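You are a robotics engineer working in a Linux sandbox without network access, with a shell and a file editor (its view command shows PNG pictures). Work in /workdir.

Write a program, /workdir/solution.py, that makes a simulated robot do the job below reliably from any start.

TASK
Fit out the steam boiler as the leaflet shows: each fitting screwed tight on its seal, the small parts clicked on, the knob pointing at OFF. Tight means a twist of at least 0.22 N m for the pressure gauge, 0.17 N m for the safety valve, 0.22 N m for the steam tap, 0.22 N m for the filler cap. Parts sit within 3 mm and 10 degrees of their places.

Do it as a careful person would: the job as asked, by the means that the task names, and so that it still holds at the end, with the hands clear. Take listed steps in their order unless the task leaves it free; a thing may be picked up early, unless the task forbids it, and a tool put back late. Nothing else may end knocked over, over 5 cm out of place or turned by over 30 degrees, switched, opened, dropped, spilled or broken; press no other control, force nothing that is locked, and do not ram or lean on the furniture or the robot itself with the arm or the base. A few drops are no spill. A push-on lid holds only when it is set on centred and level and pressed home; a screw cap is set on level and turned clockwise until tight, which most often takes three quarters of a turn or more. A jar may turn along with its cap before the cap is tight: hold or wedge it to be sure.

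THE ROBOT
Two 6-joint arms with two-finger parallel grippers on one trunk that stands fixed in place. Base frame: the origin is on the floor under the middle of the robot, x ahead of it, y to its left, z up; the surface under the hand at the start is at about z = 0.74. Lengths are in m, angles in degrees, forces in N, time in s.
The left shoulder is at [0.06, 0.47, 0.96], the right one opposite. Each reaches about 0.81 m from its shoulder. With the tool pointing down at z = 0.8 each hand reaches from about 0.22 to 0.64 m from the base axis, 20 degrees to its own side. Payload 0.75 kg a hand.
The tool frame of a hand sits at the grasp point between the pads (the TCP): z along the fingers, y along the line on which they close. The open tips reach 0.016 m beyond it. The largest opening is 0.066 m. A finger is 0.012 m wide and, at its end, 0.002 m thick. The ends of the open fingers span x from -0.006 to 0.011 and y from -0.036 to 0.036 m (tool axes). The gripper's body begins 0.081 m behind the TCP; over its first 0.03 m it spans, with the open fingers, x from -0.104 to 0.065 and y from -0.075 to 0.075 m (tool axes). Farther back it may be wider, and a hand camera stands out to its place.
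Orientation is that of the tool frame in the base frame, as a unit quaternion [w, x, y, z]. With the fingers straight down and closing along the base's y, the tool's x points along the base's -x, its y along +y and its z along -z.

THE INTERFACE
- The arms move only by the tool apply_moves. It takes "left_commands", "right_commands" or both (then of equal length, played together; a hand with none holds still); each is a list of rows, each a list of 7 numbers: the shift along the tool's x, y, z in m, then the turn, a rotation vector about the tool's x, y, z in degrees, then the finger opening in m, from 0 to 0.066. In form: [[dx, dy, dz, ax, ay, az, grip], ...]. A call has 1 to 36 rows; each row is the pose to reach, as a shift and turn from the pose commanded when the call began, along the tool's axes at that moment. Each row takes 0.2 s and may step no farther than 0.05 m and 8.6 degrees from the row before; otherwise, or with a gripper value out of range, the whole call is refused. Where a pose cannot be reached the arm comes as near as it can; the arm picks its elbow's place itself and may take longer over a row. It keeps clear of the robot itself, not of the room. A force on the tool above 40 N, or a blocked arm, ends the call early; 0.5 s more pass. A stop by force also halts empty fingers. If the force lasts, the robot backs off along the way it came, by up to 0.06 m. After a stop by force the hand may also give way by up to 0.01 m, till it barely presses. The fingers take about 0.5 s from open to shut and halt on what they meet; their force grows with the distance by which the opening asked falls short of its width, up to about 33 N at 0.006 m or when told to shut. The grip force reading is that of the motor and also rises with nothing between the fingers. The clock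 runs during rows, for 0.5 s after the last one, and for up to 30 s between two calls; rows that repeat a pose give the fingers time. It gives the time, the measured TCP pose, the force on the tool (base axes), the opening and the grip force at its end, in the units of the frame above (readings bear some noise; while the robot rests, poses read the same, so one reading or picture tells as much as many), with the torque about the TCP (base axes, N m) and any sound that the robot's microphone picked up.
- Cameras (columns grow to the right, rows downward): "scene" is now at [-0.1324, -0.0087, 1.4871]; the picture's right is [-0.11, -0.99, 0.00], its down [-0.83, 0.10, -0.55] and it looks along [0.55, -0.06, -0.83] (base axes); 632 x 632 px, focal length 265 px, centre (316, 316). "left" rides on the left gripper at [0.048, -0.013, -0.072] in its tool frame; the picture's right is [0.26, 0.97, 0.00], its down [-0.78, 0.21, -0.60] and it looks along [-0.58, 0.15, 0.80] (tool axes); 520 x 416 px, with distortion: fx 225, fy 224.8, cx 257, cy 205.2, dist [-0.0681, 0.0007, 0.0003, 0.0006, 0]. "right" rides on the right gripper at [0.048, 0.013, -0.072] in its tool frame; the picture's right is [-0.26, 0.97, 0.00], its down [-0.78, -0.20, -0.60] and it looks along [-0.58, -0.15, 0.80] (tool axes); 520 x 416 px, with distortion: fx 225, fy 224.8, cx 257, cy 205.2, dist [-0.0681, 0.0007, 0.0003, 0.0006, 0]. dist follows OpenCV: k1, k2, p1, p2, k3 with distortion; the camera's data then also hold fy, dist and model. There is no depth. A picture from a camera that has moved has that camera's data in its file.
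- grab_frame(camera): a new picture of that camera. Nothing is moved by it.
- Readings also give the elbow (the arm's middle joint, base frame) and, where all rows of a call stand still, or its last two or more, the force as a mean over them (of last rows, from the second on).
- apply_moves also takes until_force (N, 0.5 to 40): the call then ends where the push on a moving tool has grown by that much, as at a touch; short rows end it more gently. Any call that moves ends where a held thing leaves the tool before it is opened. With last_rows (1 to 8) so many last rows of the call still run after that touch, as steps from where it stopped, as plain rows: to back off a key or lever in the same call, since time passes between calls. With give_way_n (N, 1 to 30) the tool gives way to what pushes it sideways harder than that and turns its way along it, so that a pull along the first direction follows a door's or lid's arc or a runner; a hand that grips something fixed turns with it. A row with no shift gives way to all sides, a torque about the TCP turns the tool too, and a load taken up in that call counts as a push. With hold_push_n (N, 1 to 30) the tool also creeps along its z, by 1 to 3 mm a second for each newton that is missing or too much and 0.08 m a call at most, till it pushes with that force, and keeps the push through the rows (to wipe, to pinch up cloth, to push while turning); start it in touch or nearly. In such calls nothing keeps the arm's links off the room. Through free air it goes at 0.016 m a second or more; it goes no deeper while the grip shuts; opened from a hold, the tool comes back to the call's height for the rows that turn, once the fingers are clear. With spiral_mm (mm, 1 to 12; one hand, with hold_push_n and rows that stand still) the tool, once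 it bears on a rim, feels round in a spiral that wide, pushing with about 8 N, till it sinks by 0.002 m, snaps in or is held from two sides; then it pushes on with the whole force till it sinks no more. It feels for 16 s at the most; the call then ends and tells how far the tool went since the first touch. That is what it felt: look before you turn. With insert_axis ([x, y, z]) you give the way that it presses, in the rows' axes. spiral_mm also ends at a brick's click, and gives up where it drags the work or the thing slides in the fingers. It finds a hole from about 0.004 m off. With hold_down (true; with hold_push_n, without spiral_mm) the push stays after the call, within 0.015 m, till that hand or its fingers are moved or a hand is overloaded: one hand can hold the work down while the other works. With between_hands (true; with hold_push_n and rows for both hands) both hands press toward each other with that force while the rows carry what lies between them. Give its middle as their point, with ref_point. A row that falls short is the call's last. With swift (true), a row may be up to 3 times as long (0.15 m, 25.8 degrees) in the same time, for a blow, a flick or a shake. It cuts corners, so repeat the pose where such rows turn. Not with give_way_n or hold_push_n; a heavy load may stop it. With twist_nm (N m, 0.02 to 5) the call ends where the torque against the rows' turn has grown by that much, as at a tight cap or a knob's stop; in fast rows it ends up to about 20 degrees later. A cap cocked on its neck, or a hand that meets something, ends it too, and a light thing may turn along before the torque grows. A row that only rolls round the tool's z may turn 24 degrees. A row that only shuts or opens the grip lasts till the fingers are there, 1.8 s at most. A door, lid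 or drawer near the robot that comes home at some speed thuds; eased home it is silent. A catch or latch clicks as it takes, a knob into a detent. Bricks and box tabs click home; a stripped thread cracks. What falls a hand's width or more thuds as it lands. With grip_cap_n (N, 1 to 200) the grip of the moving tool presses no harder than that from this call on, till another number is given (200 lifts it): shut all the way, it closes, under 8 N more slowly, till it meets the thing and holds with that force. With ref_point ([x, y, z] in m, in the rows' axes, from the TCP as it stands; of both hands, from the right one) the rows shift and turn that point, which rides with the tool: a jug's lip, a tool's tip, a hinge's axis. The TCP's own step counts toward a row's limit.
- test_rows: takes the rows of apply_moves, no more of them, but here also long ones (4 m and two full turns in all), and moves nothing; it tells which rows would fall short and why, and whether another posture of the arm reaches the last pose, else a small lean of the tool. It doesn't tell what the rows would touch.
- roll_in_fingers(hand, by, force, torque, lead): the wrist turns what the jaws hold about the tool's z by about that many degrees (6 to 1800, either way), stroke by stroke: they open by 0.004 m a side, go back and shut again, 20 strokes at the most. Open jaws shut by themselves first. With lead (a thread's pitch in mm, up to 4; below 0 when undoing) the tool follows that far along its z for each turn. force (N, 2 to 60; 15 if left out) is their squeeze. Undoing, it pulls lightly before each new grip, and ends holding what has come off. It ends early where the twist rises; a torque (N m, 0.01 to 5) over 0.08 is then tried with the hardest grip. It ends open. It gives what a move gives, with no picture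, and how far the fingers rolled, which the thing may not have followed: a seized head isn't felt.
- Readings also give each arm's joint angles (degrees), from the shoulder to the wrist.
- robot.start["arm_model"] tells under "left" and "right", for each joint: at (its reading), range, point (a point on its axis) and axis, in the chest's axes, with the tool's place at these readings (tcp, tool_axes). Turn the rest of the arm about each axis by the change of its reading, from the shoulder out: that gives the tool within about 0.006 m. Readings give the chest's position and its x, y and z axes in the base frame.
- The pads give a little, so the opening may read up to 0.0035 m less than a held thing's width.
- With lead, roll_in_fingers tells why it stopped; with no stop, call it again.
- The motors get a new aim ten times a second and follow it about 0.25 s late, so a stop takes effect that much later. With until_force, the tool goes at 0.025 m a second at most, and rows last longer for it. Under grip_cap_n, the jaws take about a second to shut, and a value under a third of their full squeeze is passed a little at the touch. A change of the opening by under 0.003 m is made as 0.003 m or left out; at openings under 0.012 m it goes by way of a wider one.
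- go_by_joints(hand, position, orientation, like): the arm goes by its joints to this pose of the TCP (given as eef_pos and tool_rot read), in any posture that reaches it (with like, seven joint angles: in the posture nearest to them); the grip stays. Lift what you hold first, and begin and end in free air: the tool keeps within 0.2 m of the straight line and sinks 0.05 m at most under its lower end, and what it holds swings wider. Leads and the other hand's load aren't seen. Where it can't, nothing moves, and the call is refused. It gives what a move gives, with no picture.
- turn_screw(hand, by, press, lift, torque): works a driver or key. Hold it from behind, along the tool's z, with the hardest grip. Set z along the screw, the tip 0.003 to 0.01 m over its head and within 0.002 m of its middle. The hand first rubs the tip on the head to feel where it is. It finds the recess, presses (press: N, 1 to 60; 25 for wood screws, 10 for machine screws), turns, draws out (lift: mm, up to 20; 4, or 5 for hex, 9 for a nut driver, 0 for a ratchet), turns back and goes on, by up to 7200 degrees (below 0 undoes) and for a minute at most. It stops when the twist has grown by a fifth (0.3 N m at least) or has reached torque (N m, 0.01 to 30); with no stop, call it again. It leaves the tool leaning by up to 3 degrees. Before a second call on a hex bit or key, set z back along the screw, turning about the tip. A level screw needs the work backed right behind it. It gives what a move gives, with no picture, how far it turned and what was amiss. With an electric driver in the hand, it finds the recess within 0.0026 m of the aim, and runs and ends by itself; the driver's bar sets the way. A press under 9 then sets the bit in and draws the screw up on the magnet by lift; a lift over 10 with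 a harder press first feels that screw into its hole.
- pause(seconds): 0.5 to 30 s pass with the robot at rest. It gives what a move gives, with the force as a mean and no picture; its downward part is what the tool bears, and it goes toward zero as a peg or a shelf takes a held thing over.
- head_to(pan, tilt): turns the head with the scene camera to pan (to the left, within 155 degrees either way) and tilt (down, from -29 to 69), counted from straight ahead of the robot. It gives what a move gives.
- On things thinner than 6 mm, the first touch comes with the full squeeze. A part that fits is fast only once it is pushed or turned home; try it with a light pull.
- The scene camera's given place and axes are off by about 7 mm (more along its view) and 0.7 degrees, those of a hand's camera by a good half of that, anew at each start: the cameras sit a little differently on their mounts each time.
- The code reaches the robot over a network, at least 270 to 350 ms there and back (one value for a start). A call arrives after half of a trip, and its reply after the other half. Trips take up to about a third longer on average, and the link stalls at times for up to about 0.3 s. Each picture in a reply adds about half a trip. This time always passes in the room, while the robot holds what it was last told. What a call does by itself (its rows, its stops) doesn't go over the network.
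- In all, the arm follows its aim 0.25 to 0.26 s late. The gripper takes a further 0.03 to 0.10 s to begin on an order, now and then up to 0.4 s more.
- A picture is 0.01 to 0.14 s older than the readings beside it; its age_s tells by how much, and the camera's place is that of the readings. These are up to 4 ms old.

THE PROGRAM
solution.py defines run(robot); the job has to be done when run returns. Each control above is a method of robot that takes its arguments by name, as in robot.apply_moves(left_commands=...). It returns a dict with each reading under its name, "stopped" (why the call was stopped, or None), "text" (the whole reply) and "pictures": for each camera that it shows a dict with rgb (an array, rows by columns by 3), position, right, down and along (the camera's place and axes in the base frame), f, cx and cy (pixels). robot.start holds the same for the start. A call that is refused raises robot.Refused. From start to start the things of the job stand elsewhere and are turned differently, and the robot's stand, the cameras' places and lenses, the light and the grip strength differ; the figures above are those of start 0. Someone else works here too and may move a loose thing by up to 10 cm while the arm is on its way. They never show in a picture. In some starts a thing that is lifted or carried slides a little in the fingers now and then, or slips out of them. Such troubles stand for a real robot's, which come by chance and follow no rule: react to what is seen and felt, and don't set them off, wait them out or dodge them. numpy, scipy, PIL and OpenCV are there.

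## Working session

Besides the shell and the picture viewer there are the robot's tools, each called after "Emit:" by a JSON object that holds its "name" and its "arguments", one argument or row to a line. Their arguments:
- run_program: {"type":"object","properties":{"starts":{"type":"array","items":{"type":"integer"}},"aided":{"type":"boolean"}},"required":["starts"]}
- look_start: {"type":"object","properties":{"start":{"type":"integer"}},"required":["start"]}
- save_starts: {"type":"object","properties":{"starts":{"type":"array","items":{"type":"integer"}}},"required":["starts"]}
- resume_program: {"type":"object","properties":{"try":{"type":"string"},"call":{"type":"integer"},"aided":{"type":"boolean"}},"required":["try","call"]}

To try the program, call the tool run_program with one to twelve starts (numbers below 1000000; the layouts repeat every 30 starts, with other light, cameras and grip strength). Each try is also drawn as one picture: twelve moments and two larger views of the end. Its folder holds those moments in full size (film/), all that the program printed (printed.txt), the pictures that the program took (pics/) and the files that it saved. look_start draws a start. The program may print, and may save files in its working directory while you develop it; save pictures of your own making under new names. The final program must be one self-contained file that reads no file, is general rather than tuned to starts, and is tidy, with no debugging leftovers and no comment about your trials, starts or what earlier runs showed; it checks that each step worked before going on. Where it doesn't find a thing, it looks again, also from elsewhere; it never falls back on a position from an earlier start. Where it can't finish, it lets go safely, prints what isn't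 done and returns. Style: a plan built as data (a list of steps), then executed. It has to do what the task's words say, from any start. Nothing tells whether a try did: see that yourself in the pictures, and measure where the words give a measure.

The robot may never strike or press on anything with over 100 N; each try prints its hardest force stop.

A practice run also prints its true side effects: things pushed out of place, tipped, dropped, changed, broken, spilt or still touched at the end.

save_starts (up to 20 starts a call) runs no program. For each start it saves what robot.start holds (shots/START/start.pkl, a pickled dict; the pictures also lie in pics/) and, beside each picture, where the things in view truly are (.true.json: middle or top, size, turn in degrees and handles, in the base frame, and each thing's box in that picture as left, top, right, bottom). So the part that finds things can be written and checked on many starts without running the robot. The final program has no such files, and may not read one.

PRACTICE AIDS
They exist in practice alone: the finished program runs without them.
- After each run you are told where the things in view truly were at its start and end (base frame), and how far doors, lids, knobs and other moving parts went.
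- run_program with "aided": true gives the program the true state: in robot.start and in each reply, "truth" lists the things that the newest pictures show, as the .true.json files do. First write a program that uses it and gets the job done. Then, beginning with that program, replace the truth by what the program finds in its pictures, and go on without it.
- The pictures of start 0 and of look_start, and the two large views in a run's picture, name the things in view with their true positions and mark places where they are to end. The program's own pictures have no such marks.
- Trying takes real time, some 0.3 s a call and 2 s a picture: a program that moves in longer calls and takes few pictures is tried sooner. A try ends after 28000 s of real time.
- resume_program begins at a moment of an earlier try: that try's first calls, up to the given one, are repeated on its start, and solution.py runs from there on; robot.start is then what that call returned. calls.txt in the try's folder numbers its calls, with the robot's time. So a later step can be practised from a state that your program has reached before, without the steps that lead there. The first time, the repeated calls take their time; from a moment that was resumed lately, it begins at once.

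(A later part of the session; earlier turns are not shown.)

```bash
cd /workdir && cat src/f_*.py
```

```text
# ---------------------------------------------------------------------------- the things of the job
# Sizes are in mm. A part's frame lies at its lower end, z along its axis; the boiler's on its top face.

BOILER_HEIGHT = 0.100
STUDS = {'GAUGE': (100, 13.6, 4.8, 2.2), 'SAFETY': (0, 15.15, 6.45, 3.75), 'STEAM': (-100, 16.85, 8.2, 5.4)}
SITES = {'WATER': (-36, 100), 'OUTLET': (-36, -105), 'red post': (-10, 30), 'green post': (-56, 30),
         'knob pin': (-39, -35), **{name: (56, stud[0]) for name, stud in STUDS.items()}}


def boiler_marks():
    solids = []
    for y, hexagon, radius, bore in STUDS.values():
        solids += [drum(BRASS, hexagon, 0, 4.6, at=(56, y), sides=6), drum(BRASS, radius, 4.6, 22.8, 0.65, at=(56, y)),
                   drum(HOLE, bore, 22.8, 22.85, at=(56, y), sides=14)]
    for site, colour, disc, radius in (('red post', RED, 11.9, 4.7), ('green post', GREEN, 13.4, 6.3)):
        solids += [drum(colour, disc, 0, 0.3, at=SITES[site]), drum(WHITE, radius, 0.3, 8.6, 0.65, at=SITES[site])]
    water, outlet = {'at': SITES['WATER'], 'sides': 32}, {'at': SITES['OUTLET']}
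    return solids + [drum(BRASS, 25.9, 0, 4.6, **water), drum(BRASS, 19.25, 4.6, 30.8, 0.65, **water),
                     drum(BLACK, 14.15, 30.8, 30.85, **water), drum(STEEL, 2.85, 0, 11.8, 0.65, at=SITES['knob pin']),
                     drum(STEEL, 10.9, 0, 20, **outlet), drum(HOLE, 5.05, 20, 20.05, **outlet)]


BOILER_BOX = loft(GREY, ((-88, 98), (-145.6, 145.6), -86), ((-88, 98), (-145.6, 145.6), -3.4),
                  ((-84.6, 94.6), (-142.2, 142.2), 0))
BOILER_CASE = Shape(BOILER_BOX)
BOILER_MARKS = Shape(*boiler_marks())
BOILER = Shape(BOILER_BOX, *BOILER_MARKS.solids)
BOILER_FOOT = Shape(block(BLACK, (-91, 101), (-149, 149), (-100, -74)), block(GREY, (-7, 17), (-172, 172), (-100, -94)))
BOILER_BULKS = [slab((-90, 100), (-148, 148), (-100, 0)), slab((-7, 17), (-172, 172), (-100, -93)),
                post(26, 0, 4.6, SITES['WATER']), post(19.3, 0, 31, SITES['WATER']), post(11, 0, 20, SITES['OUTLET']),
                post(4.7, 0, 8.6, SITES['red post']), post(6.3, 0, 8.6, SITES['green post']),
                post(2.9, 0, 12, SITES['knob pin'])]
for y_, hexagon_, radius_, _ in STUDS.values():
    BOILER_BULKS += [post(hexagon_, 0, 4.6, (56, y_)), post(radius_, 0, 23, (56, y_))]

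LEAFLET = Shape(block(WHITE, (0, 3), (-210, 210), (0, 306)).moved(rot('y', 30)))
LEAFLET_BULK = slab((-4, 40), (-220, 220), (0, 315)).moved(rot('y', 30))
TABLE_TOP = slab((-212, 400), (-650, 650), (-200, 100))
OFF_TABLE = Shape(block(GREY, (-3000, -212), (-3000, 3000), (-110, -100)),
                  *(block(GREY, (-212, 3000), (650 * s, 3000 * s), (-110, -100)) for s in (1, -1)))
ROOM_BULKS = [slab((-300, 190), (-900, 900), (700, 850))] + [post(100, 740, 1020, (60, y)) for y in (-470, 470)]

FINGER = [Shape(loft(BLACK, ((-26.4, 23.35), (7.13 * s, 32.9 * s), -55), ((-0.65, 9.17), (0, 1.93 * s), 16)))
          for s in (1, -1)]
KNUCKLE = [Shape(drum(BLACK, 13, 7.5 * s, 31 * s, sides=16, frame=shift(0.0166, 0, -0.0511) @ rot('x', -90)),
                 block(BLACK, (-25, 28), (7.5 * s, 32 * s), (-85, -55))) for s in (1, -1)]


AZIMUTHS = np.arange(0, 360, 15)
LEANS = np.arange(-142.5, 143, 7.5)
HALF_TIP = 4.9


class Hold:
    """A way to put the fingertips on a thing: how low on its axis they come (how high, from its lower end), how
    wide it is between them, how far past the axis they reach, the step between the azimuths at which they fit,
    and how far beside the axis they meet. With no depth, their lowest corners stand on the thing. A loose hold
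    shuts only to that width. One that is rolled onto a ring's faces sets it down on its far edge, to fall flat."""

    def __init__(self, low, width, depth=5.5, step=15, aside=0, roll=0, leans=(0, 135), loose=False, high=99):
        self.width, self.loose, self.aside, self.roll = width * MM, loose, aside, roll
        sine, cosine = np.sin(np.radians(LEANS)), np.cos(np.radians(LEANS))
        dip = depth * np.abs(cosine) + HALF_TIP * np.abs(sine) * (depth > 0)
        self.points = TIP + np.c_[HALF_TIP * np.sign(LEANS) * (depth == 0), 0 * sine, 0 * sine - depth] * MM
        heights = np.where(np.abs(LEANS) > 90, np.minimum(low + dip, high - dip), low + dip)
        self.tools = shift(z=heights[:, None] * MM) @ rot('z', AZIMUTHS) @ shift(y=aside * MM) \
            @ (rot('x', -roll) @ rot('y', 180 - LEANS) @ shift(*-self.points.T))[:, None]
        self.fits = (np.abs(LEANS) == np.clip(np.abs(LEANS), *leans))[:, None] & (AZIMUTHS % step == 0)
        self.any_spin, self.widest = step == 15, 0.015 if roll else 2 * (abs(aside) - 1.5) * MM if aside else WIDE
        edge = shift(y=-aside * MM)
        drop = edge @ rot('x', roll / 2) @ inverse(edge) if roll else shift(z=max(0, 1 - low) * MM)
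        self.drops = rot('z', AZIMUTHS) @ drop @ rot('z', -AZIMUTHS)

    def opening(self, play):
        return min(self.widest, self.width + 2 * play)


class Thing:
    """Something on the table: how it looks, the room it takes, and how a hand may take it."""

    def __init__(self, name, colour, solids, bulks, tilts=(0,), period=0, holds=(), squeeze=30):
        self.name, self.colour, self.shape, self.bulks, self.holds = name, colour, Shape(*solids), bulks, holds
        self.tilts = tilts            # of its axis, in the poses in which it can rest; the usual one first
        self.period = period          # its look repeats after this turn about its axis; 0 if it is round
        self.squeeze = squeeze        # N, with which it is carried
        self.whole = self.shape       # what it looks like with all that it carries at the start
        self.middle = self.patch(colour)
        self.clues = [colour] + [BRASS] * (colour == PALE)  # a dial may face away, and then its foot shows
        self.radius, _, self.height = self.shape.corners.max(0)
        self.is_ring = name in PEG_SEATS
        self.haunts = []              # poses in which it is looked for first
        self.T, self.fitted, self.jammed, self.clicked = None, False, False, False
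        self.misses, self.turned = 0, 0
        self.trying, self.failed = [], []  # the grasp in use, and those with which something went wrong
        if not self.is_ring:
            for hold in holds:
                gaps = clearance(shift(z=2) @ hold.tools, hand_balls(hold.opening(0.002)),
                                 [bulk.moved(shift(z=2)) for bulk in bulks])
                hold.fits &= gaps.reshape(hold.fits.shape) > 0

    def patch(self, colour):
        """The point on its axis round which it has this colour."""
        return UP * self.shape.skin[0][self.shape.skin[2] == colour, 2].mean()

    @property
    def centre(self):
        return apply(self.T, self.middle)

    def resting(self, tilt, x, y, floor):
        """Its pose when it rests at that tilt with its middle over x, y."""
        T = max(rot('y', tilt) @ rot('z', np.arange(0, 360, 30)) @ pose(-self.middle), key=self.lowest)
        return shift(x, y, floor - self.lowest(T)) @ T

    def surface(self, T):
        """Points on its outside at pose T, as balls of no size."""
        points = np.vstack([bulk.moved(T).surface() for bulk in self.bulks])
        return np.c_[points, np.zeros(len(points))]

    def lowest(self, T):
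        return apply(T, self.shape.corners)[:, 2].min()


def seal(name, colour, inner, outer):
    """A small ring is cradled between the fingertips, a large one taken by its wall; one that leans, by its faces."""
    if inner < 8:
        holds = [Hold(low, 2 * outer - 2.1, depth, leans=(0, 55), loose=True) for low, depth in ((-4, 6), (0.2, 3))]
    else:
        holds = [Hold(1.4, 6.5, 3, aside=s * (outer - 3.5), leans=(0, 55)) for s in (1, -1)]
    holds += [Hold(-1, 5, 3, aside=s * (outer - 3), roll=s * 72, leans=(0, 0)) for s in (1, -1)]
    return Thing(name, colour, washer(colour, inner, outer, 4), [post(outer, 0, 4)], holds=holds, squeeze=20)


def lens(name, colour, radius):
    return Thing(name, colour, [drum(colour, radius, 0, 17, 0.8)], [post(radius, 0, 17)], (0, 90, 180),
                 holds=[Hold(6, 2 * radius, high=15)])


SEAL_PEGS = {'black seal': ((-35, -35), 18.2), 'green seal': ((35, -35), 7.7), 'blue seal': ((35, 40), 4.0),
             'red seal': ((-35, 40), 5.7)}
PEG_SEAT = 0.022
PEG_SEATS = {name: shift(x * MM, y * MM, PEG_SEAT) for name, ((x, y), _) in SEAL_PEGS.items()}
FITTING_PEGS = [((40, 38), 18), ((-39, 39), 7.5), ((-39, -45), 4.5), ((40, -45), 6)]
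RAKES = ('safety valve', 'steam tap')  # their last hold is the one for raking
SPOUT = shift(z=0.03) @ rot('y', 90)


def laden(board, rings):
    return Shape(*board.shape.solids, *(solid.moved(PEG_SEATS[ring.name]) for ring in rings for solid in ring.shape.solids))


def make_things():
    """Everything that lies about, in the order in which it is best looked for."""
    board = block(WOOD, (-80, 80), (-80, 80), (0, 10))
    pegs = [solid for at, radius in SEAL_PEGS.values()
            for solid in (drum(WOOD, radius + 3.7, 10, 22, at=at), drum(WOOD, radius, 22, 27.6, at=at))]
    lobes = [drum(RED, 6.4, 0, 16, at=rot('z', a)[:2, 0] * 13.6, sides=14) for a in range(0, 360, 60)]
    things = [
        Thing('seal board', WOOD, [board] + pegs, [slab((-80, 80), (-80, 80), (0, 10))]
              + [bulk for at, radius in SEAL_PEGS.values()
                 for bulk in (post(radius + 3.7, 10, 22, at), post(radius, 22, 27.6, at))], period=360),
        Thing('fitting board', WOOD, [board] + [drum(VAGUE, radius, 10, 20, at=at) for at, radius in FITTING_PEGS],
              [slab((-80, 80), (-80, 80), (0, 10))] + [post(radius, 10, 20, at) for at, radius in FITTING_PEGS],
              period=360),
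        Thing('stopper stand', WOOD, [drum(WOOD, 22, 0, 20), drum(HOLE, 5, 20, 20.05)], [post(22, 0, 20)]),
        seal('black seal', BLACK, 19.8, 25.8), seal('green seal', GREEN, 9.05, 15.05),
        seal('red seal', RED, 7.25, 13.35), seal('blue seal', BLUE, 5.55, 11.75),
        Thing('filler cap', BLACK, [drum(BLACK, 24.6, 0, 46, 0.8, sides=32)], [post(25, 0, 46)], (0, 90, 180),
              holds=[Hold(30, 49.6, 7, high=34)]),
        Thing('pressure gauge', PALE,
              [drum(BRASS, 11.5, 0, 22, sides=6, phase=30), drum(BRASS, 8.5, 22, 27.5),
               drum(VAGUE, 24.75, 27.5, 45, 1.6, sides=32), drum(PALE, 22.4, 45, 45.05, sides=32)],
              [post(11.5, 0, 27.5), post(24.8, 27.5, 45)], (0, 63, 90, 180), 60, [Hold(31, 49.5, high=43)]),
        Thing('strainer', STEEL,
              [drum(STEEL, 12.5, 0, 22), drum(STEEL, 18, 22, 24, sides=32), block(STEEL, (-7, 7), (-2.5, 2.5), (24, 38))],
              [post(12.5, 0, 22), post(18, 22, 24), slab((-7, 7), (-2.5, 2.5), (24, 38))], (0, 80), 180,
              [Hold(27.5, 5, 4.5, 180), Hold(6, 25)]),
        Thing('red handwheel', RED, [drum(RED, 20, 0, 16, sides=6)] + lobes, [post(19, 0, 16)], (0, 90, 180), 60,
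              [Hold(4, 38, high=14)]),
        Thing('safety valve', BRASS,
              [drum(BRASS, 13, 0, 18, sides=6, phase=30), drum(BRASS, 10.45, 18, 30.1),
               lathe(BRASS, [(12.5, 30.1), (12.5, 53.8), (6.3, 57)]), drum(RED, 3, 57, 62, sides=14),
               drum(RED, 6.55, 62, 66), drum(HOLE, 6.8, -0.05, 0)],
              [post(12.7, 0, 54), post(6.6, 54, 66)], (89, 0), 60,
              [Hold(40, 25), Hold(31, 25), Hold(1, 27, leans=(135, 150), high=11)]),
        Thing('steam tap', BRASS,
              [drum(BRASS, 14.75, 0, 18, sides=6, phase=30), drum(BRASS, 12.15, 18, 45.9, 0.65),
               drum(STEEL, 2.8, 45.9, 57.5, 0.7, sides=14), drum(HOLE, 8.4, -0.05, 0),
               lathe(BRASS, [(5.1, 10), (5.2, 20), (4, 25.8)], sides=14, frame=SPOUT)],
              [post(14.5, 0, 18), post(12.2, 18, 46), post(3, 46, 58), post(5.5, 0, 26).moved(SPOUT)], (95, 0), 360,
              [Hold(37.5, 24.3), Hold(1, 30, leans=(135, 150), high=11)]),
        Thing('heat knob', BLACK,
              [drum(BLACK, 16.4, 0, 20, 0.9), block(WHITE, (0.8, 15.1), (-2.15, 2.15), (20, 20.1))],
              [post(16.4, 0, 20)], (0, 90, 180), 360, [Hold(7, 32.8, high=17)]),
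        Thing('blue stopper', BLUE, [lathe(STEEL, [(3.2, 0), (4.2, 1), (4.2, 16.2)]), drum(BLUE, 10, 16.2, 36, 0.7)],
              [post(4.2, 0, 16), post(10, 16, 36)], (91, 180), holds=[Hold(23, 20, high=33)]),
        lens('green lens', GREEN, 10), lens('red lens', RED, 8.5)]
    things = {thing.name: thing for thing in things}
    things['seal board'].whole = laden(things['seal board'], [things[name] for name in PEG_SEATS])
    return things
```

```bash
cd /workdir && cat src/g_*.py src/h_*.py
```

```text
# ---------------------------------------------------------------------------- what is known of the scene

# The unknowns of the calibration, with their usual sizes: for each arm its joint offsets, its camera's
# mount and its footing; then the height and tilt of the robot's stand, and the boiler's shift and turn.
ARM_DOUBT = [1.0, 0.6, 0.6, 3.0, 2.0, 3.5] + [3.5 * MM] * 3 + [0.35] * 3 + [1.5 * MM] * 3 + [0.15] * 2
DOUBT = np.diag(ARM_DOUBT * 2 + [2 * MM, 0.3, 0.3, 0.012, 0.012, 1.2]) ** 2
OWN = {'left': slice(0, 17), 'right': slice(17, 34)}
CELL = 0.004
FAINT, LIKELY, SURE = 0.26, 0.38, 0.72
GRID = np.stack(np.meshgrid(np.arange(0.235, 0.83, CELL), np.arange(-0.66, 0.66, CELL), indexing='ij'), -1)


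def from_above(side, point, tilt=0.0, azimuth=0.0, roll=0.0):
    """A tool pose pointing down at a point, leaning outward from the shoulder or by an azimuth from that."""
    outward = heading(np.asarray(point) - SHOULDER[side])
    return shift(*np.moveaxis(point, -1, 0)) @ rot('z', outward + azimuth) @ rot('y', 180 - tilt) @ rot('z', roll)


def on_peg(thing, T, tilt=25):
    return thing.is_ring and tilt_of(T) < tilt and abs(T[2, 3] - TABLE - PEG_SEAT - MM) < 0.006


class World:
    """The arms' true joint angles, the boiler's place and the things' places, all worked out from pictures."""

    def __init__(self, robot):
        self.robot = robot
        self.arms = {}
        self.arms.update({side: Arm(robot, side, self.arms) for side in SIDES})
        self.things = make_things()
        self.rng = np.random.default_rng(0)
        self.errors, self.doubt = np.zeros(len(DOUBT)), DOUBT
        self.first_views, self.last_views = {}, {}
        self.boiler_guess = self.leaflet = None

    # The calibration

    def mount(self, side, errors):
        return nudge(nominal_mount(side), errors[..., OWN[side]][..., 6:12])

    def stand(self, side, errors):
        zero = 0 * errors[..., :1]
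        footing = nudge(np.eye(4), np.concatenate([errors[..., OWN[side]][..., 12:], zero], -1), SHOULDER[side])
        whole = np.concatenate([zero, zero, errors[..., 34:37], zero], -1)
        return nudge(np.eye(4), whole, np.array([0.45, 0, TABLE])) @ footing

    def camera(self, view, errors=None):
        errors = self.errors if errors is None else errors
        tool = forward(view.side, view.read + errors[..., OWN[view.side]][..., :6])
        return self.stand(view.side, errors) @ tool @ self.mount(view.side, errors)

    def boiler_at(self, errors):
        return shift(errors[..., 37], errors[..., 38]) @ self.boiler_guess @ rot('z', errors[..., 39])

    @property
    def boiler(self):
        return self.boiler_at(self.errors)

    def adopt(self, errors, doubt):
        self.errors, self.doubt = errors, doubt
        for side, arm in self.arms.items():
            arm.offset, arm.mount, arm.stand = errors[OWN[side]][:6], self.mount(side, errors), self.stand(side, errors)

    def calibrate(self, targets, search_with=(), least=0.25):
        """Updates the calibration from (view, shape, place, others), if the pictures bear the fit out."""
        targets = [(view, shape, lambda x, place=place: place(self.errors + x), others)
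                   for view, shape, place, others in targets]
        start, reaches = None, (3, 2, 2)
        if search_with:
            backdrops = [Backdrop(view, others) for view, _, _, others in targets]
            seeds = self.rng.multivariate_normal(0 * self.errors, 0.6 * self.doubt, 500)
            start, _ = search(lambda x: np.mean([backdrop.overlap(shape, target[2](x)) for backdrop, target, shapes
                                                 in zip(backdrops, targets, search_with) for shape in shapes], 0),
                              0.3 * self.doubt, seeds, rounds=10)
            reaches = (9, 7, 5, 4, 3, 2, 2)
        x, doubt, outlines = fit(targets, self.doubt, start, reaches)
        trusted = bool(agreement(outlines) > least and sum(outline.support for outline in outlines) > 40)
        if trusted:
            self.adopt(self.errors + x, doubt)
        return trusted

    def finger_targets(self, view):
        return [(view, finger, lambda errors, s=s: inverse(self.mount(view.side, errors)) @ shift(y=s * view.width / 2),
                 self.hand_bodies(view)[2:]) for finger, s in zip(FINGER, (1, -1))]

    def boiler_target(self, view):
        others = [body for body in self.bodies(view) if body[0] is not BOILER]
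        return view, BOILER, lambda errors: inverse(self.camera(view, errors)) @ self.boiler_at(errors), others

    def calibrate_mount(self, view):
        """Fits the camera's mount to the open fingers in its picture."""
        self.first_views[view.side] = view
        self.calibrate(self.finger_targets(view), [[finger] for finger in FINGER])

    def calibrate_on_boiler(self, view, searching=False):
        view.shows_boiler = self.calibrate([self.boiler_target(view)], [[BOILER, BOILER_MARKS]] * searching)
        return view.shows_boiler

    def calibrate_afresh(self, views):
        """Solves for the whole calibration from all these views at once."""
        targets = [self.boiler_target(view) for view in views if view.shows_boiler]
        targets += [target for view in views for target in self.finger_targets(view)]
        errors, doubt, _ = fit(targets, DOUBT, self.errors, (4, 3, 2, 2))
        self.adopt(errors, doubt)

    def find_fixtures(self, picture):
        """A first place for the boiler, and the leaflet's, from a picture of the head camera."""
        view = View(picture)
        back = inverse(pose(picture['position'], np.array([picture['right'], picture['down'], picture['along']]).T))
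        backdrop = Backdrop(view, [])

        def place(x, height):
            return shift(x[..., 0], x[..., 1], height + x[..., 2]) @ rot('z', x[..., 3])

        def locate(shapes, xs, ys, height, turn_doubt):
            seeds = np.array([(x, y, 0, 0) for x in xs for y in ys])
            doubt = np.diag([0.008, 0.008, 0.005, turn_doubt]) ** 2
            x, score = search(lambda x: np.mean([backdrop.overlap(shape, back @ place(x, height))
                                                 for shape in shapes], 0), doubt, seeds)
            x += fit([(view, shapes[0], lambda dx: back @ place(x + dx, height), [])], doubt)[0]
            return place(x * [1, 1, 0, 1], height), score

        across = np.arange(-0.2, 0.21, 0.012)
        boiler, score = locate([BOILER, BOILER_MARKS], np.arange(0.36, 0.61, 0.012), across, TABLE + BOILER_HEIGHT, 1)
        self.boiler_guess = pose(boiler[:3, 3])
        self.leaflet = locate([LEAFLET], np.arange(0.64, 0.79, 0.02), across[::2], TABLE, 4)[0]
        return score > 0.25

    # What stands where

    def placed(self, without=()):
        held = [arm.held for arm in self.arms.values()]
        return [thing for thing in self.things.values()
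                if thing.T is not None and thing not in without and thing not in held]

    def bulks(self, without=()):
        bulks = ROOM_BULKS + [LEAFLET_BULK.moved(self.leaflet)] + [bulk.moved(self.boiler) for bulk in BOILER_BULKS]
        return bulks + [bulk.moved(thing.T) for thing in self.placed(without) for bulk in thing.bulks]

    def hand_bodies(self, view, without=()):
        back = inverse(self.arms[view.side].mount)
        load = [] if view.held is None or view.held in without else [(view.held.shape, back @ view.in_hand)]
        return [(shape, back @ shift(y=s * view.width / 2)) for pair in (FINGER, KNUCKLE)
                for shape, s in zip(pair, (1, -1))] + load

    def bodies(self, view, without=()):
        """All known bodies in the frame of a view's camera."""
        back = inverse(self.camera(view))
        standing = [(shape, self.boiler) for shape in (BOILER, BOILER_FOOT, OFF_TABLE)] + [(LEAFLET, self.leaflet)]
        standing += [(thing.shape, thing.T) for thing in self.placed(without)]
        return self.hand_bodies(view, without) + [(shape, back @ T) for shape, T in standing]

    def floor(self, xy):
        """The height of what a thing would rest on at these places."""
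        supports = [bulk.moved(self.boiler) for bulk in BOILER_BULKS]
        supports += [bulk.moved(thing.T) for thing in self.placed() if thing.colour == WOOD for bulk in thing.bulks]
        height = np.full(xy.shape[:-1], TABLE)
        for bulk in supports:
            inside = bulk.distance(np.concatenate([xy, np.full(height.shape + (1,), bulk.T[2, 3])], -1)) < 0
            height = np.maximum(height, inside * (bulk.T[2, 3] + bulk.half[2]))
        return height

    # Looking

    def look(self, arm):
        view = View(self.robot.grab_frame(camera=arm.side)['pictures'][arm.side])
        view.side, view.read, view.width = arm.side, arm.read, arm.width
        view.held, view.in_hand, view.window = arm.held, arm.in_hand, None
        self.last_views[arm.side] = view
        return view

    def sharpness(self, view, camera, points, distance):
        """From 0 to 1, how well a view from that pose would show each point, past the open or loaded fingers."""
        view = self.first_views[view.side] if view.held is None else view
        if view.window is None:
            clear = np.isinf(Backdrop(view, self.hand_bodies(view)).distance)
            view.window = cv2.erode(clear.astype(np.uint8), np.ones((7, 7) if view.held is None else (3, 3))) > 0
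        local = apply(inverse(camera), points)
        pixels, far = view.project(local), norm(local, axis=1)
        shows = view.contains(pixels, 20) & (local[:, 2] > 0.6 * far) & view.window[view.cells(pixels, 4)]
        rays = unit(points - camera[:3, 3])
        for solid, T in ((BOILER_BOX, self.boiler), (LEAFLET.solids[0], self.leaflet)):
            shows &= solid.hit(apply(inverse(T), camera[:3, 3]), rays @ T[:3, :3]) > far
        return shows * np.minimum(1, (distance / far) ** 2) * ramp(-rays[:, 2], 0.2, 0.65)

    def coverage(self, views, points, distance):
        return sum(self.sharpness(view, self.camera(view), points, distance) for view in views)

    def balls(self, arm):
        balls = hand_balls(max(arm.grip, arm.width))
        return balls if arm.held is None else np.vstack([balls, arm.held.surface(arm.in_hand) + [0, 0, 0, 0.002]])

    def vantage(self, arm, points, worth, distance, bulks, unlike=()):
        """How much of what is worth seeing a hand's camera can show, and from which joint angles;
        postures like those of the given views count less."""
        count, uniform = 2000, self.rng.uniform
        back = uniform(0.7, 1.25, count) * distance - 0.075
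        tools = from_above(arm.side, points[self.rng.choice(len(points), count, p=worth / worth.sum())],
                           uniform(0, 55, count), uniform(-130, 130, count), uniform(-180, 180, count)) \
            @ shift(uniform(-0.05, 0.4, count) * back - 0.01, 0, -back)
        q = arm.joints_for(tools)
        usable = np.flatnonzero((slack(q) > 2) & (q[:, 2] > 48) & (tools[:, 1, 3] * SIGN[arm.side] > -0.15))[:250]
        if len(usable):
            usable = usable[clearance(tools[usable], self.balls(arm), bulks) > 0.022][:110]
        like = (self.first_views if arm.held is None else self.last_views)[arm.side]
        gains = np.array([worth @ self.sharpness(like, tools[i] @ arm.mount, points, distance) for i in usable])
        gains /= 1 + np.abs(q[usable] - arm.q).max(1) / 700
        for view in unlike:
            gains *= ramp(norm((q[usable] - view.read) * [2, 1.5, 1.5, 1, 1, 0.7], axis=1), 10, 130)
        return (gains.max(), q[usable[gains.argmax()]]) if len(gains) else (0.0, None)

    # Finding things

    def refine(self, thing, T, views, doubt, shape=None, reaches=(6, 5, 4, 3, 2, 2)):
        """The pose near T at which the thing's outline lies on the pictures' edges, and how well it does."""
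        shape, centre = shape or thing.shape, thing.middle
        scenes = [(view, inverse(self.camera(view)), self.bodies(view, [thing])) for view in views]
        x, _, outlines = fit([(view, shape, lambda x, back=back: back @ vary(T, centre, x), others)
                              for view, back, others in scenes], np.diag(doubt) ** 2, reaches=reaches)
        return vary(T, centre, x), outlines

    def best_spin(self, thing, T, views, shape):
        """T turned about its axis to where a spout, a mark or a corner shows."""
        spins = T @ rot('z', np.arange(0, thing.period or 1, 90 if thing.colour == WOOD else 15))
        lowest = np.array([thing.lowest(spin) for spin in spins])
        spins = spins[lowest > lowest.max() - 0.003]
        scenes = [(view, inverse(self.camera(view)), self.bodies(view, [thing])) for view in views]
        return T if len(spins) == 1 else max(spins, key=lambda spin: sum(
            Outline(view, shape, back @ spin, others, 3).support for view, back, others in scenes))

    def floors(self, thing, xy):
        """The heights of the ground under a thing's middle and all round it."""
        return self.floor(xy + thing.shape.radius * np.vstack([(0, 0), rot('z', AZIMUTHS)[:, :2, 0]]))

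    def peg_seats(self, thing):
        board = self.things['seal board']
        return [board.T @ PEG_SEATS[thing.name]] if thing.is_ring and board.T is not None else []

    def uneven(self, thing, T):
        return thing.colour != WOOD and not on_peg(thing, T, 8) \
            and np.ptp(self.floors(thing, apply(T, thing.middle)[:2])) > 0.003

    def rest_doubt(self, thing, T, spread, swing):
        """How far a resting thing may be from T, in the order of vary(); on level ground its tilt is known."""
        uneven, lying = self.uneven(thing, T), abs(T[2, 2]) < 0.8
        tipping = 8 if thing.is_ring and (uneven or tilt_of(T) > 8) else 4 if uneven else 2 if lying else 0.3
        return np.array([spread, spread, (4 if uneven else 2) * MM, tipping, tipping, swing if lying else 0.1, 10])

    def grounded(self, thing, T, rest):
        """T on the peg that it is close to, or else at the height of a resting pose if the ground is even."""
        if on_peg(thing, T, 8):
            return next((seat for seat in self.peg_seats(thing) if norm(gap(seat, T)[:3]) < 0.01), T)
        return T if self.uneven(thing, T) else above(T, apply(rest, thing.middle)[2] - apply(T, thing.middle)[2])

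    def sightings(self, thing, colour, backdrops):
        """The places where most views show a patch of one of the thing's colours."""
        height = apply(thing.resting(thing.tilts[0], 0, 0, 0), thing.patch(colour))[2]
        points = np.dstack([GRID, self.floor(GRID) + height])
        seen = weight = 0
        for backdrop in backdrops:
            local = apply(inverse(self.camera(backdrop.view)), points)
            shows, likeness = backdrop.evidence(local, colour)
            shows = shows / (norm(local, axis=-1) ** 2 + 0.05) * 0.1
            seen, weight = seen + shows * likeness, weight + shows
        size = 0.4 * thing.shape.radius / CELL
        near, wide = (cv2.GaussianBlur(seen / (weight + 0.15), (0, 0), size * k) for k in (1, 2.5))
        response = near - 0.7 * wide
        peaks = (response == cv2.dilate(response, np.ones((2 * int(2 * size) + 3,) * 2))) & (response > 0.06)
        return GRID[peaks][np.argsort(-response[peaks])[:4]]

    def try_at(self, thing, T, backdrops, pivot=None):
        """The merit of the best pose for the thing resting about as at T, turned anyhow round a pivot, and that pose."""
        shape, tilt = thing.whole, tilt_of(T)
        probes = apply(T, shape.centre) + 0.6 * shape.radius * np.vstack([np.eye(3), -np.eye(3)[:2]])
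        shown = [self.coverage([backdrop.view], probes, 0.1).mean() for backdrop in backdrops]
        backdrops = [backdrops[i] for i in np.argsort(shown)[::-1][:3] if shown[i] > 0.15 * max(shown)]
        if not backdrops:
            return 0.0, None
        views, lying = [backdrop.view for backdrop in backdrops], 20 < tilt < 160
        pivot = thing.middle if pivot is None else pivot
        backs = [inverse(self.camera(view)) for view in views]

        def overlap(poses):
            return np.mean([backdrop.overlap(shape, back @ poses) for backdrop, back in zip(backdrops, backs)], 0)

        yaws, spins = range(0, 360 if lying else 1, 20), range(0, thing.period or 1, 90 if lying else 15)
        seeds = np.array([(0, 0, 0, 0, 0, yaw, spin) for yaw in yaws for spin in spins], float)
        doubt = self.rest_doubt(thing, T, 0.002 + 0.12 * shape.radius, 12)
        x, score = search(lambda x: overlap(vary(T, pivot, x)), np.diag(doubt) ** 2, seeds)
        best = (0.0, None)
        for flip in (0, 180)[:1 + lying]:
            if score > 0.1 and best[0] < SURE:
                found, _ = self.refine(thing, vary(T, pivot, x + flip * np.eye(7)[5]), views, doubt, shape, (6, 4))
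                found = self.best_spin(thing, found, views, shape)
                found, outlines = self.refine(thing, found, views, doubt, shape, (4, 3, 2))
                merit = agreement(outlines) + 0.3 * overlap(found[None])[0] - 0.1 * (abs(tilt - thing.tilts[0]) > 20)
                best = max(best, (merit, self.grounded(thing, found, T)), key=lambda claim: claim[0])
        return best

    def claim(self, thing, backdrops):
        """The merit of the thing's likeliest pose in these views, and that pose."""
        pegs, best = self.peg_seats(thing), (0.0, None)
        starts = [(T, thing.middle) for T in pegs + thing.haunts + [above(T, 3 * MM) @ rot('y', 21) for T in pegs]]
        for colour in thing.clues:
            places, patch = self.sightings(thing, colour, backdrops), thing.patch(colour)
            for tilt in thing.tilts:
                beside = apply(thing.resting(tilt, 0, 0, 0), patch)[:2]
                starts += [(thing.resting(tilt, *xy - beside, self.floor(xy)), patch) for xy in places]
            starts += [(thing.resting(lean, *xy, self.floors(thing, xy).min()), patch)
                       for xy in places for lean in (28, 55, 85) if thing.is_ring]
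        for T, pivot in starts:
            if best[0] < SURE:
                best = max(best, self.try_at(thing, T, backdrops, pivot), key=lambda found: found[0])
        return best

    def identify(self, views):
        """Places the things that are not yet placed: the wooden ones in turn, then whichever shows best."""
        missing = [thing for thing in self.things.values() if thing.T is None]
        for group in [[t] for t in missing if t.colour == WOOD] + [[t for t in missing if t.colour != WOOD]]:
            claims = {}
            while group:
                if len(claims) < len(group):
                    backdrops = [Backdrop(view, self.bodies(view)) for view in views]
                    claims.update({thing: self.claim(thing, backdrops) for thing in group if thing not in claims})
                winner = max(group, key=lambda thing: claims[thing][0])
                if claims[winner][0] < LIKELY:
                    break
                winner.T = claims.pop(winner)[1]
                group.remove(winner)
                claims = {thing: (merit, T) for thing, (merit, T) in claims.items() if T is None or norm(
                    apply(T, thing.middle) - winner.centre) > 0.7 * (thing.shape.radius + winner.shape.radius)}

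    def follow_board(self, views):
        """Follows the seal board, which shifts at a touch, and the rings that still sit on its pegs."""
        board, riders = self.things['seal board'], [thing for thing in self.placed() if on_peg(thing, thing.T, 8)]
        if board.T is None or self.coverage(views, board.centre[None], 0.2)[0] < 0.5:
            return
        riders = [ring for ring in riders if norm(gap(ring.T, self.peg_seats(ring)[0])[:3]) < 0.015]
        for ring in riders:
            ring.T = None
        board.whole = laden(board, riders)
        merit, T = self.try_at(board, board.T, [Backdrop(view, self.bodies(view, [board])) for view in views])
        if merit > LIKELY and abs(gap(T, board.T)[5]) < 40:
            board.T = T
        for ring in riders:
            ring.T = self.peg_seats(ring)[0]

    def review(self, views):
        """Places anew whatever these views show not to be where it was, and what is missing."""
        self.follow_board(views)
        gone = {}
        for thing in self.placed():
            if not thing.fitted and self.coverage(views, thing.centre[None], 0.2)[0] > 0.9:
                backdrops = [Backdrop(view, self.bodies(view, [thing])) for view in views]
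                if self.try_at(thing, thing.T, backdrops)[0] < LIKELY:
                    gone[thing], thing.T = thing.T, None
        self.identify(views)
        for thing, T in gone.items():
            thing.T = T if thing.T is None else thing.T


# ---------------------------------------------------------------------------- getting about and looking round

TABLE_CLUTTER = slab((230, 900), (-700, 700), (740, 815))
BOILER_CLUTTER = slab((-90, 100), (-148, 148), (0, 45))
SURVEY_POINTS = GRID[::7, ::7].reshape(-1, 2)


class Mover(World):
    """Moves one arm at a time, while the other waits aside."""

    def rest_posture(self, side):
        return solve(side, from_above(side, [0.30, 0.42 * SIGN[side], 1.06]))

    def go(self, arm, q, bulks=None):
        """Takes an arm to these joint angles by a free way."""
        for other in self.arms.values():
            if other is not arm and np.abs(other.q - self.rest_posture(other.side))[:3].max() > 12:
                self.travel(other, self.rest_posture(other.side), bulks)
        self.travel(arm, q, bulks)

    def travel(self, arm, q, bulks):
        bulks = self.bulks() if bulks is None else bulks
        if not arm.in_step:
            arm.jump(arm.q)
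        for margin in (0.028, 0.015, 0.006):
            path = route(arm, arm.q, q, self.balls(arm), bulks, margin)
            if path is not None:
                break
        else:
            raise Trouble(f'no free way for the {arm.side} arm')
        arm.insist(arm.follow(path[1:], pace=0.9 if margin > 0.02 and not arm.cradling else 0.5))

    def sweep(self, arm, points, worth, views, distance, most, bulks):
        """Takes pictures of those points that the views so far show least, while that pays."""
        arm.grip = WIDE if arm.held is None else arm.grip
        for _ in range(most if worth.any() else 0):
            wanted = worth * 0.3 ** self.coverage(views, points, distance)
            gain, q = self.vantage(arm, points, wanted, distance, bulks)
            if gain < 0.02 * worth.sum():
                return
            self.go(arm, q, bulks)
            views.append(self.look(arm))
            self.calibrate_on_boiler(views[-1])

    def field(self, side):
        """Points just over the table and the boiler, and how far each is this arm's to look at."""
        points = np.c_[SURVEY_POINTS, self.floor(SURVEY_POINTS) + 0.015]
        open_ = (norm(points - SHOULDER[side], axis=1) < 0.8) & (LEAFLET_BULK.moved(self.leaflet).distance(points) > 0.02)
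        return points, open_ * ramp(points[:, 1] * SIGN[side], -0.08, 0.02) * ramp(np.abs(points[:, 1]), 0.7, 0.55)

    def survey(self):
        """Calibrates both arms on the boiler and finds what lies on the table."""
        self.adopt(np.zeros(len(DOUBT)), DOUBT)
        views = [self.look(arm) for arm in self.arms.values()]
        for view in views:
            self.calibrate_mount(view)
        for side, arm in self.arms.items():
            arm.jump(self.rest_posture(side))
        if not self.find_fixtures(self.robot.grab_frame(camera='scene')['pictures']['scene']):
            raise Trouble('the boiler is not in sight')
        for view in views:
            self.calibrate_on_boiler(view, searching=True)
        for side, arm in self.arms.items():
            own = [view for view in views if view.side == side and view.shows_boiler]
            for distance in (0.3, 0.24, 0.22, 0.2, 0.2, 0.24, 0.24):
                if len(own) < 5:
                    marks, bulks = apply(self.boiler, BOILER_MARKS.centres), self.bulks() + [TABLE_CLUTTER]
                    self.go(arm, self.vantage(arm, marks + 0.005 * UP, np.ones(len(marks)), distance, bulks, own)[1], bulks)
                    views.append(self.look(arm))
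                    own += [views[-1]] * self.calibrate_on_boiler(views[-1], searching=len(own) < 4)
            if len(own) < 4:
                raise Trouble(f'the {side} camera cannot make out the boiler')
            points, worth = self.field(side)
            self.sweep(arm, points, worth * (points[:, 2] < 0.8), views, 0.3, 7, bulks)
        self.calibrate_afresh(views)
        self.identify(views)
        for arm in list(self.arms.values())[::-1] * 2:
            if any(thing.T is None for thing in self.things.values()):
                points, worth = self.field(arm.side)
                self.sweep(arm, points, worth * (points[:, 2] < 0.8), views, 0.2, 4, self.bulks() + [TABLE_CLUTTER])
                self.identify(views)

    def find(self, thing, places, views=()):
        """Looks for a thing in the given views, then in new ones: round the places where it may be, and farther and
        farther off."""
        bulks, views = self.bulks() + [TABLE_CLUTTER, BOILER_CLUTTER.moved(self.boiler)], list(views)
        thing.T = None
        if views:
            self.identify(views)
        arms = sorted(self.arms.values(), key=lambda arm: norm(places[-1] - SHOULDER[arm.side]))
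        for radius, distance, most in ((0.06, 0.19, 3), (0.15, 0.22, 3), (0.3, 0.26, 4), (2, 0.26, 7), (2, 0.2, 8)):
            for arm in arms:
                if thing.T is not None:
                    return
                points, worth = self.field(arm.side)
                off, count = norm(points[:, None, :2] - np.array(places)[:, :2], axis=2).min(1), len(views)
                self.sweep(arm, points, worth * (off < radius), views, distance, most, bulks)
                if len(views) > count:
                    self.review(views)
        if thing.T is None:
            raise Hopeless(f'the {thing.name} is nowhere to be seen')
```

```bash
cd /workdir && cat src/i_*.py
```

```text
# ---------------------------------------------------------------------------- choosing how to take a thing

HOVER = 0.04
DESCENT = list(shift(z=np.array([0, 0.015, HOVER])))
REGRASP_COST = 2.0
TAKEABLE = 4.0
SHOVE = 0.035
PRYING = 0.036
ATTITUDES = np.array([(tilt, azimuth, roll) for tilt in range(0, 66, 8) for roll in range(0, 360, 20)
                      for azimuth in range(-60, 61, 15 if tilt else 360)], float).T
Grasp = namedtuple('Grasp', 'arm hold tool point index')
Pusher = namedtuple('Pusher', 'arm width end load')
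Shove = namedtuple('Shove', 'cost pusher tool way', defaults=[None] * 3)


def awkwardness(arm, tools, width, bulks, moves=DESCENT):
    """The cost of each tool pose, with these moves from it; infinite where there is no reach or no room."""
    cost = (angle_between(tools[:, :3, 2], -UP) / 60) ** 2
    cost[cost > 1.4] = np.inf
    spare, room = np.full(len(tools), 99.0), np.full(len(tools), 1.0)
    q = arm.joints_for(tools)
    cost += ramp(q[:, 2], 70, 40) ** 2 + ramp(q[:, 4], 35, 15) ** 2
    for move in moves:
        open_ = np.isfinite(cost)
        spare[open_] = np.minimum(spare[open_], slack(arm.joints_for(move @ tools[open_])))
        cost[spare < 0] = np.inf
    for move in moves:
        open_ = np.isfinite(cost)
        if open_.any():
            room[open_] = np.minimum(room[open_], clearance(move @ tools[open_], hand_balls(width), bulks))
        cost[room < 1.5 * MM] = np.inf
    return cost + ramp(spare, 16, 0) ** 2 + 2 * ramp(room, 9 * MM, 0) ** 2


def pusher(arm, rake=None, in_hand=None):
    """A hand's shut fingertips, or the top end of a part that it holds by the foot."""
    if rake is None:
        return Pusher(arm, 0, TIP - 4 * MM * UP, hand_balls(0)[:12])
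    return Pusher(arm, rake.holds[-1].width, apply(in_hand, (rake.height - 3 * MM) * UP), rake.surface(in_hand))


def leaning(ring):
    """The pose, from its seat, of a ring that leans on its peg with the far edge on the board."""
    return shift(0, -0.008, 0) @ rot('x', np.degrees(np.arcsin(min(0.0127 / ring.radius, 0.92))))


class Planner(Mover):
    """Chooses the arm, the grasp, and any shove or stop on the table by which a thing gets to its place."""

    def grasp_costs(self, holds, T, bulks, play=0.005, dropping=False):
        """The cost of each grasp on a thing at pose T, by arm, hold, lean and azimuth."""
        costs = np.full((2, len(holds), len(LEANS), len(AZIMUTHS)), np.inf, np.float32)
        for i, arm in enumerate(self.arms.values()):
            for j, hold in enumerate(holds):
                tools = (T @ hold.drops if dropping else T) @ hold.tools[hold.fits.any(1)]
                costs[i, j, hold.fits.any(1)] = awkwardness(arm, tools.reshape(-1, 4, 4), hold.opening(play),
                                                            bulks).reshape(tools.shape[:2]) + 0.3 * j * (not hold.aside)
                costs[i, j] += 0.8 * hold.loose * ramp(np.abs(LEANS[:, None]), 30, 50)
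        return costs

    def grasp_at(self, holds, index):
        side, kind, lean, azimuth = index
        hold = holds[kind]
        return Grasp(self.arms[SIDES[side]], hold, hold.tools[lean, azimuth], hold.points[lean], tuple(index))

    def best_grasp(self, hold, T, bulks, across):
        """The easiest grasp without play; its fingers close square to a level direction, if one is given."""
        costs = self.grasp_costs([hold], T, bulks, 0) + 5 * ((T @ hold.tools)[..., :3, 1] @ across) ** 2
        if np.isinf(costs.min()):
            raise Trouble('there is no room for a hand')
        return self.grasp_at([hold], np.unravel_index(costs.argmin(), costs.shape))

    def by_spin(self, thing, T, spins, bulks, dropping=False):
        """The poses that T gives at these steps of spin, and what each grasp costs there."""
        costs = self.grasp_costs(thing.holds, T, bulks, 0.004, dropping)
        return [(T @ rot('z', AZIMUTHS[k]), np.roll(costs, -k, -1)) for k in spins]

    def free_spots(self, thing, bulks):
        """Free places on the table: one between the arms and one in front of each."""
        points = np.c_[GRID[8::3, ::3].reshape(-1, 2), np.full(GRID[8::3, ::3].size // 2, TABLE + 0.01)]
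        inland = -TABLE_TOP.moved(self.boiler).distance(points) - 0.015
        room = np.min([inland] + [bulk.distance(points) for bulk in bulks], 0) - thing.shape.radius
        crowding = np.where(room > 0.006, 0.08 * ramp(room, 0.05, 0), np.inf)
        far = [norm(points - SHOULDER[side], axis=1) for side in SIDES]
        wishes = [np.maximum(*far)] + [norm(points[:, :2] - (0.42, 0.33 * SIGN[side]), axis=1) / 3 for side in SIDES]
        return [points[np.argmin(wish + crowding), :2] for wish in wishes]

    def stops(self, thing, bulks, dropping, tilts=None):
        """The poses in which the thing could be set down on its way, with the grasps' costs."""
        found = []
        for x, y in self.free_spots(thing, bulks):
            for tilt in tilts or thing.tilts:
                T = thing.resting(tilt, 0, 0, TABLE)
                spins = [k for k, spin in enumerate(AZIMUTHS) if thing.lowest(T @ rot('z', spin)) > TABLE - 2 * MM]
                for yaw in [0] if tilt == 0 else range(0, 360 * (tilt < 160), 30):
                    found += self.by_spin(thing, shift(x, y) @ rot('z', yaw) @ T, spins, bulks, dropping)
        return found

    def taking_costs(self, thing, T, bulks):
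        """The costs of the grasps that fit. A rising hand strays along its reach, so rings are best pinched across it;
        a tilted one is best taken at its top."""
        costs = np.where([hold.fits for hold in thing.holds], self.grasp_costs(thing.holds, T, bulks), np.inf)
        for j, hold in enumerate(thing.holds):
            for i, side in enumerate(SIDES * hold.loose):
                costs[i, j] += ((T @ hold.tools)[..., :3, 1] @ unit(T[:3, 3] - SHOULDER[side])) ** 2 \
                    + 20 * ramp(tilt_of(T), 22, 40)
            if hold.aside:
                heights = apply(T @ rot('z', AZIMUTHS), (0, hold.aside * MM, 0))[:, 2]
                costs[:, j] += np.inf if on_peg(thing, T) else 2.5 * ramp(heights.max() - heights, 0, 6 * MM)
        return costs

    def plan_transfer(self, thing, goals, bulks):
        """The first carry of the cheapest way to one of the goals: its cost, the grasp, the pose to set the
        thing at, and whether that is a goal."""
        taking = self.taking_costs(thing, thing.T, bulks)
        own = np.where([[hold.fits for hold in thing.holds]] * 2, 0, np.inf).astype(np.float32)
        for side, kind, lean, _ in thing.failed:
            own[side, kind, max(lean - 1, 0):lean + 2] += 1.2
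        places, onward = goals, 2 * np.array([cost for _, cost in goals]) + own
        if (taking + onward).min() > REGRASP_COST + 1:
            stops = self.stops(thing, bulks, False)
            places, retaking = goals + stops, np.array([cost for _, cost in stops]) + own
            setting = np.array([cost for _, cost in self.stops(thing, bulks, True)]) + own \
                if thing.is_ring else retaking
            for _ in range(2):
                rest = (retaking + onward.min(0)).min((1, 2, 3, 4), keepdims=True)
                onward = np.vstack([onward[:len(goals)], setting + rest + REGRASP_COST])
        total = taking + onward
        place, *index = np.unravel_index(total.argmin(), total.shape)
        return total.min(), self.grasp_at(thing.holds, index), places[place][0], place < len(goals)

    def plan_pry(self, ring, bulks):
        """The arm, its fingertip, and the tool poses that take this tip under the ring's edge, up and across the peg,
        in a level frame whose y points to that edge."""
        frames, options = shift(*ring.T[:2, 3], TABLE + PEG_SEAT) @ rot('z', AZIMUTHS), []
        after = [min(self.taking_costs(ring, T, bulks).min(), 9) for T in frames @ leaning(ring)]
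        path = shift(0, ring.radius + np.array([4, -3.5, -10, -18]) * MM, np.array([-4.5, -4.5, 10, 11]) * MM)
        for arm in self.arms.values():
            for s in (1, -1):
                tip = TIP + [0, s * PRYING / 2, 0]
                tools = path @ rot('x', 135) @ rot('z', 90 + 90 * s) @ pose(-tip)
                costs = np.maximum(*(awkwardness(arm, frames @ tools[i], PRYING, bulks) for i in (0, -1))) \
                    + after + 10 * frames[:, :3, 1] @ ring.T[:3, 2]
                options.append((costs.min(), arm, tip, tools, frames[costs.argmin()]))
        cost, *best = min(options, key=lambda option: option[0])
        if np.isinf(cost):
            raise Trouble(f'no hand can get under the {ring.name}')
        return best

    def escapes(self, thing, bulks):
        """The straight ways along which a thing could slide to where it can be taken: cost, direction and length."""
        points, edge, found = thing.surface(above(thing.T, 3 * MM))[:, :3], TABLE_TOP.moved(self.boiler), []
        least = min(0, *(bulk.distance(points).min() for bulk in bulks)) - MM
        for way in rot('z', AZIMUTHS)[:, :3, 0]:
            for length in np.arange(0.02, 0.2, 0.02):
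                swept = points + way * np.array([length, length - 0.01])[:, None, None]
                if min(bulk.distance(swept).min() for bulk in bulks) < least or edge.distance(swept).max() > -0.015:
                    break
                cost = self.taking_costs(thing, pose(way * length) @ thing.T, bulks).min()
                if cost < TAKEABLE - 0.4:
                    found.append((length / SHOVE + cost / 2, way, length))
                    break
        return sorted(found, key=lambda escape: escape[0])

    def shove_at(self, pusher, thing, T, way, bulks, bound=np.inf):
        """The easiest shove along a way for a thing at pose T: low down and with room to spare, if that can be."""
        own, heights = [bulk.moved(T) for bulk in thing.bulks], thing.surface(T)[:, 2]
        moves, balls = np.array(DESCENT + [pose(way * SHOVE)]), np.vstack([pusher.load, hand_balls(pusher.width)])
        best = Shove(bound)
        for rise in np.arange(0, max(np.ptp(heights) - 0.014, MM), 0.005):
            line = np.r_[apply(T, thing.shape.centre)[:2], heights.min() + 0.011 + rise] - np.outer(range(80), way * MM)
            room = np.min([bulk.distance(line + lift * UP) for bulk in own for lift in (0, 0.01, 0.02)], 0)
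            for standoff, handicap in ((0.018, 70 * rise), (0.012, 70 * rise + 0.5)):
                if handicap > best.cost or room[0] > -MM:
                    break
                tools = from_above(pusher.arm.side, line[np.argmax(room > standoff)], *ATTITUDES) @ pose(-pusher.end)
                costs = awkwardness(pusher.arm, tools, pusher.width, bulks, moves) + handicap
                for i in np.argsort(costs)[:min(60, np.sum(costs < best.cost))]:
                    path = moves @ tools[i]
                    if min(clearance(path[:-1], balls, own).min(), clearance(path, pusher.load, bulks).min()) > 2 * MM:
                        best = Shove(costs[i], pusher, tools[i], way)
                        break
        return best if best.pusher else Shove(np.inf)

    def plan_shove(self, pusher, thing, escapes, bulks):
        """The first shove along the cheapest escape that this pusher can see through."""
        best = Shove(np.inf)
        for cost, way, length in escapes:
            first = self.shove_at(pusher, thing, thing.T, way, bulks, 2 * (best.cost - cost))
            last = pose(way * (length - 0.025)) @ thing.T
            if first.pusher and (length < 0.05 or self.shove_at(pusher, thing, last, way, bulks).pusher):
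                best = first._replace(cost=cost + first.cost / 2)
        return best

    def rake_costs(self, rake, thing, escapes, bulks):
        """For each grasp on the rake, the cost of shoving the thing clear with it."""
        hold, costs = rake.holds[-1], np.full((2, len(rake.holds), len(LEANS), len(AZIMUTHS)), np.inf, np.float32)
        for i, arm in enumerate(self.arms.values()):
            for lean in np.flatnonzero(hold.fits.any(1)):
                costs[i, -1, lean] = self.plan_shove(pusher(arm, rake, inverse(hold.tools[lean, 0])), thing, escapes, bulks).cost
        return costs - min(costs.min(), 99)
```

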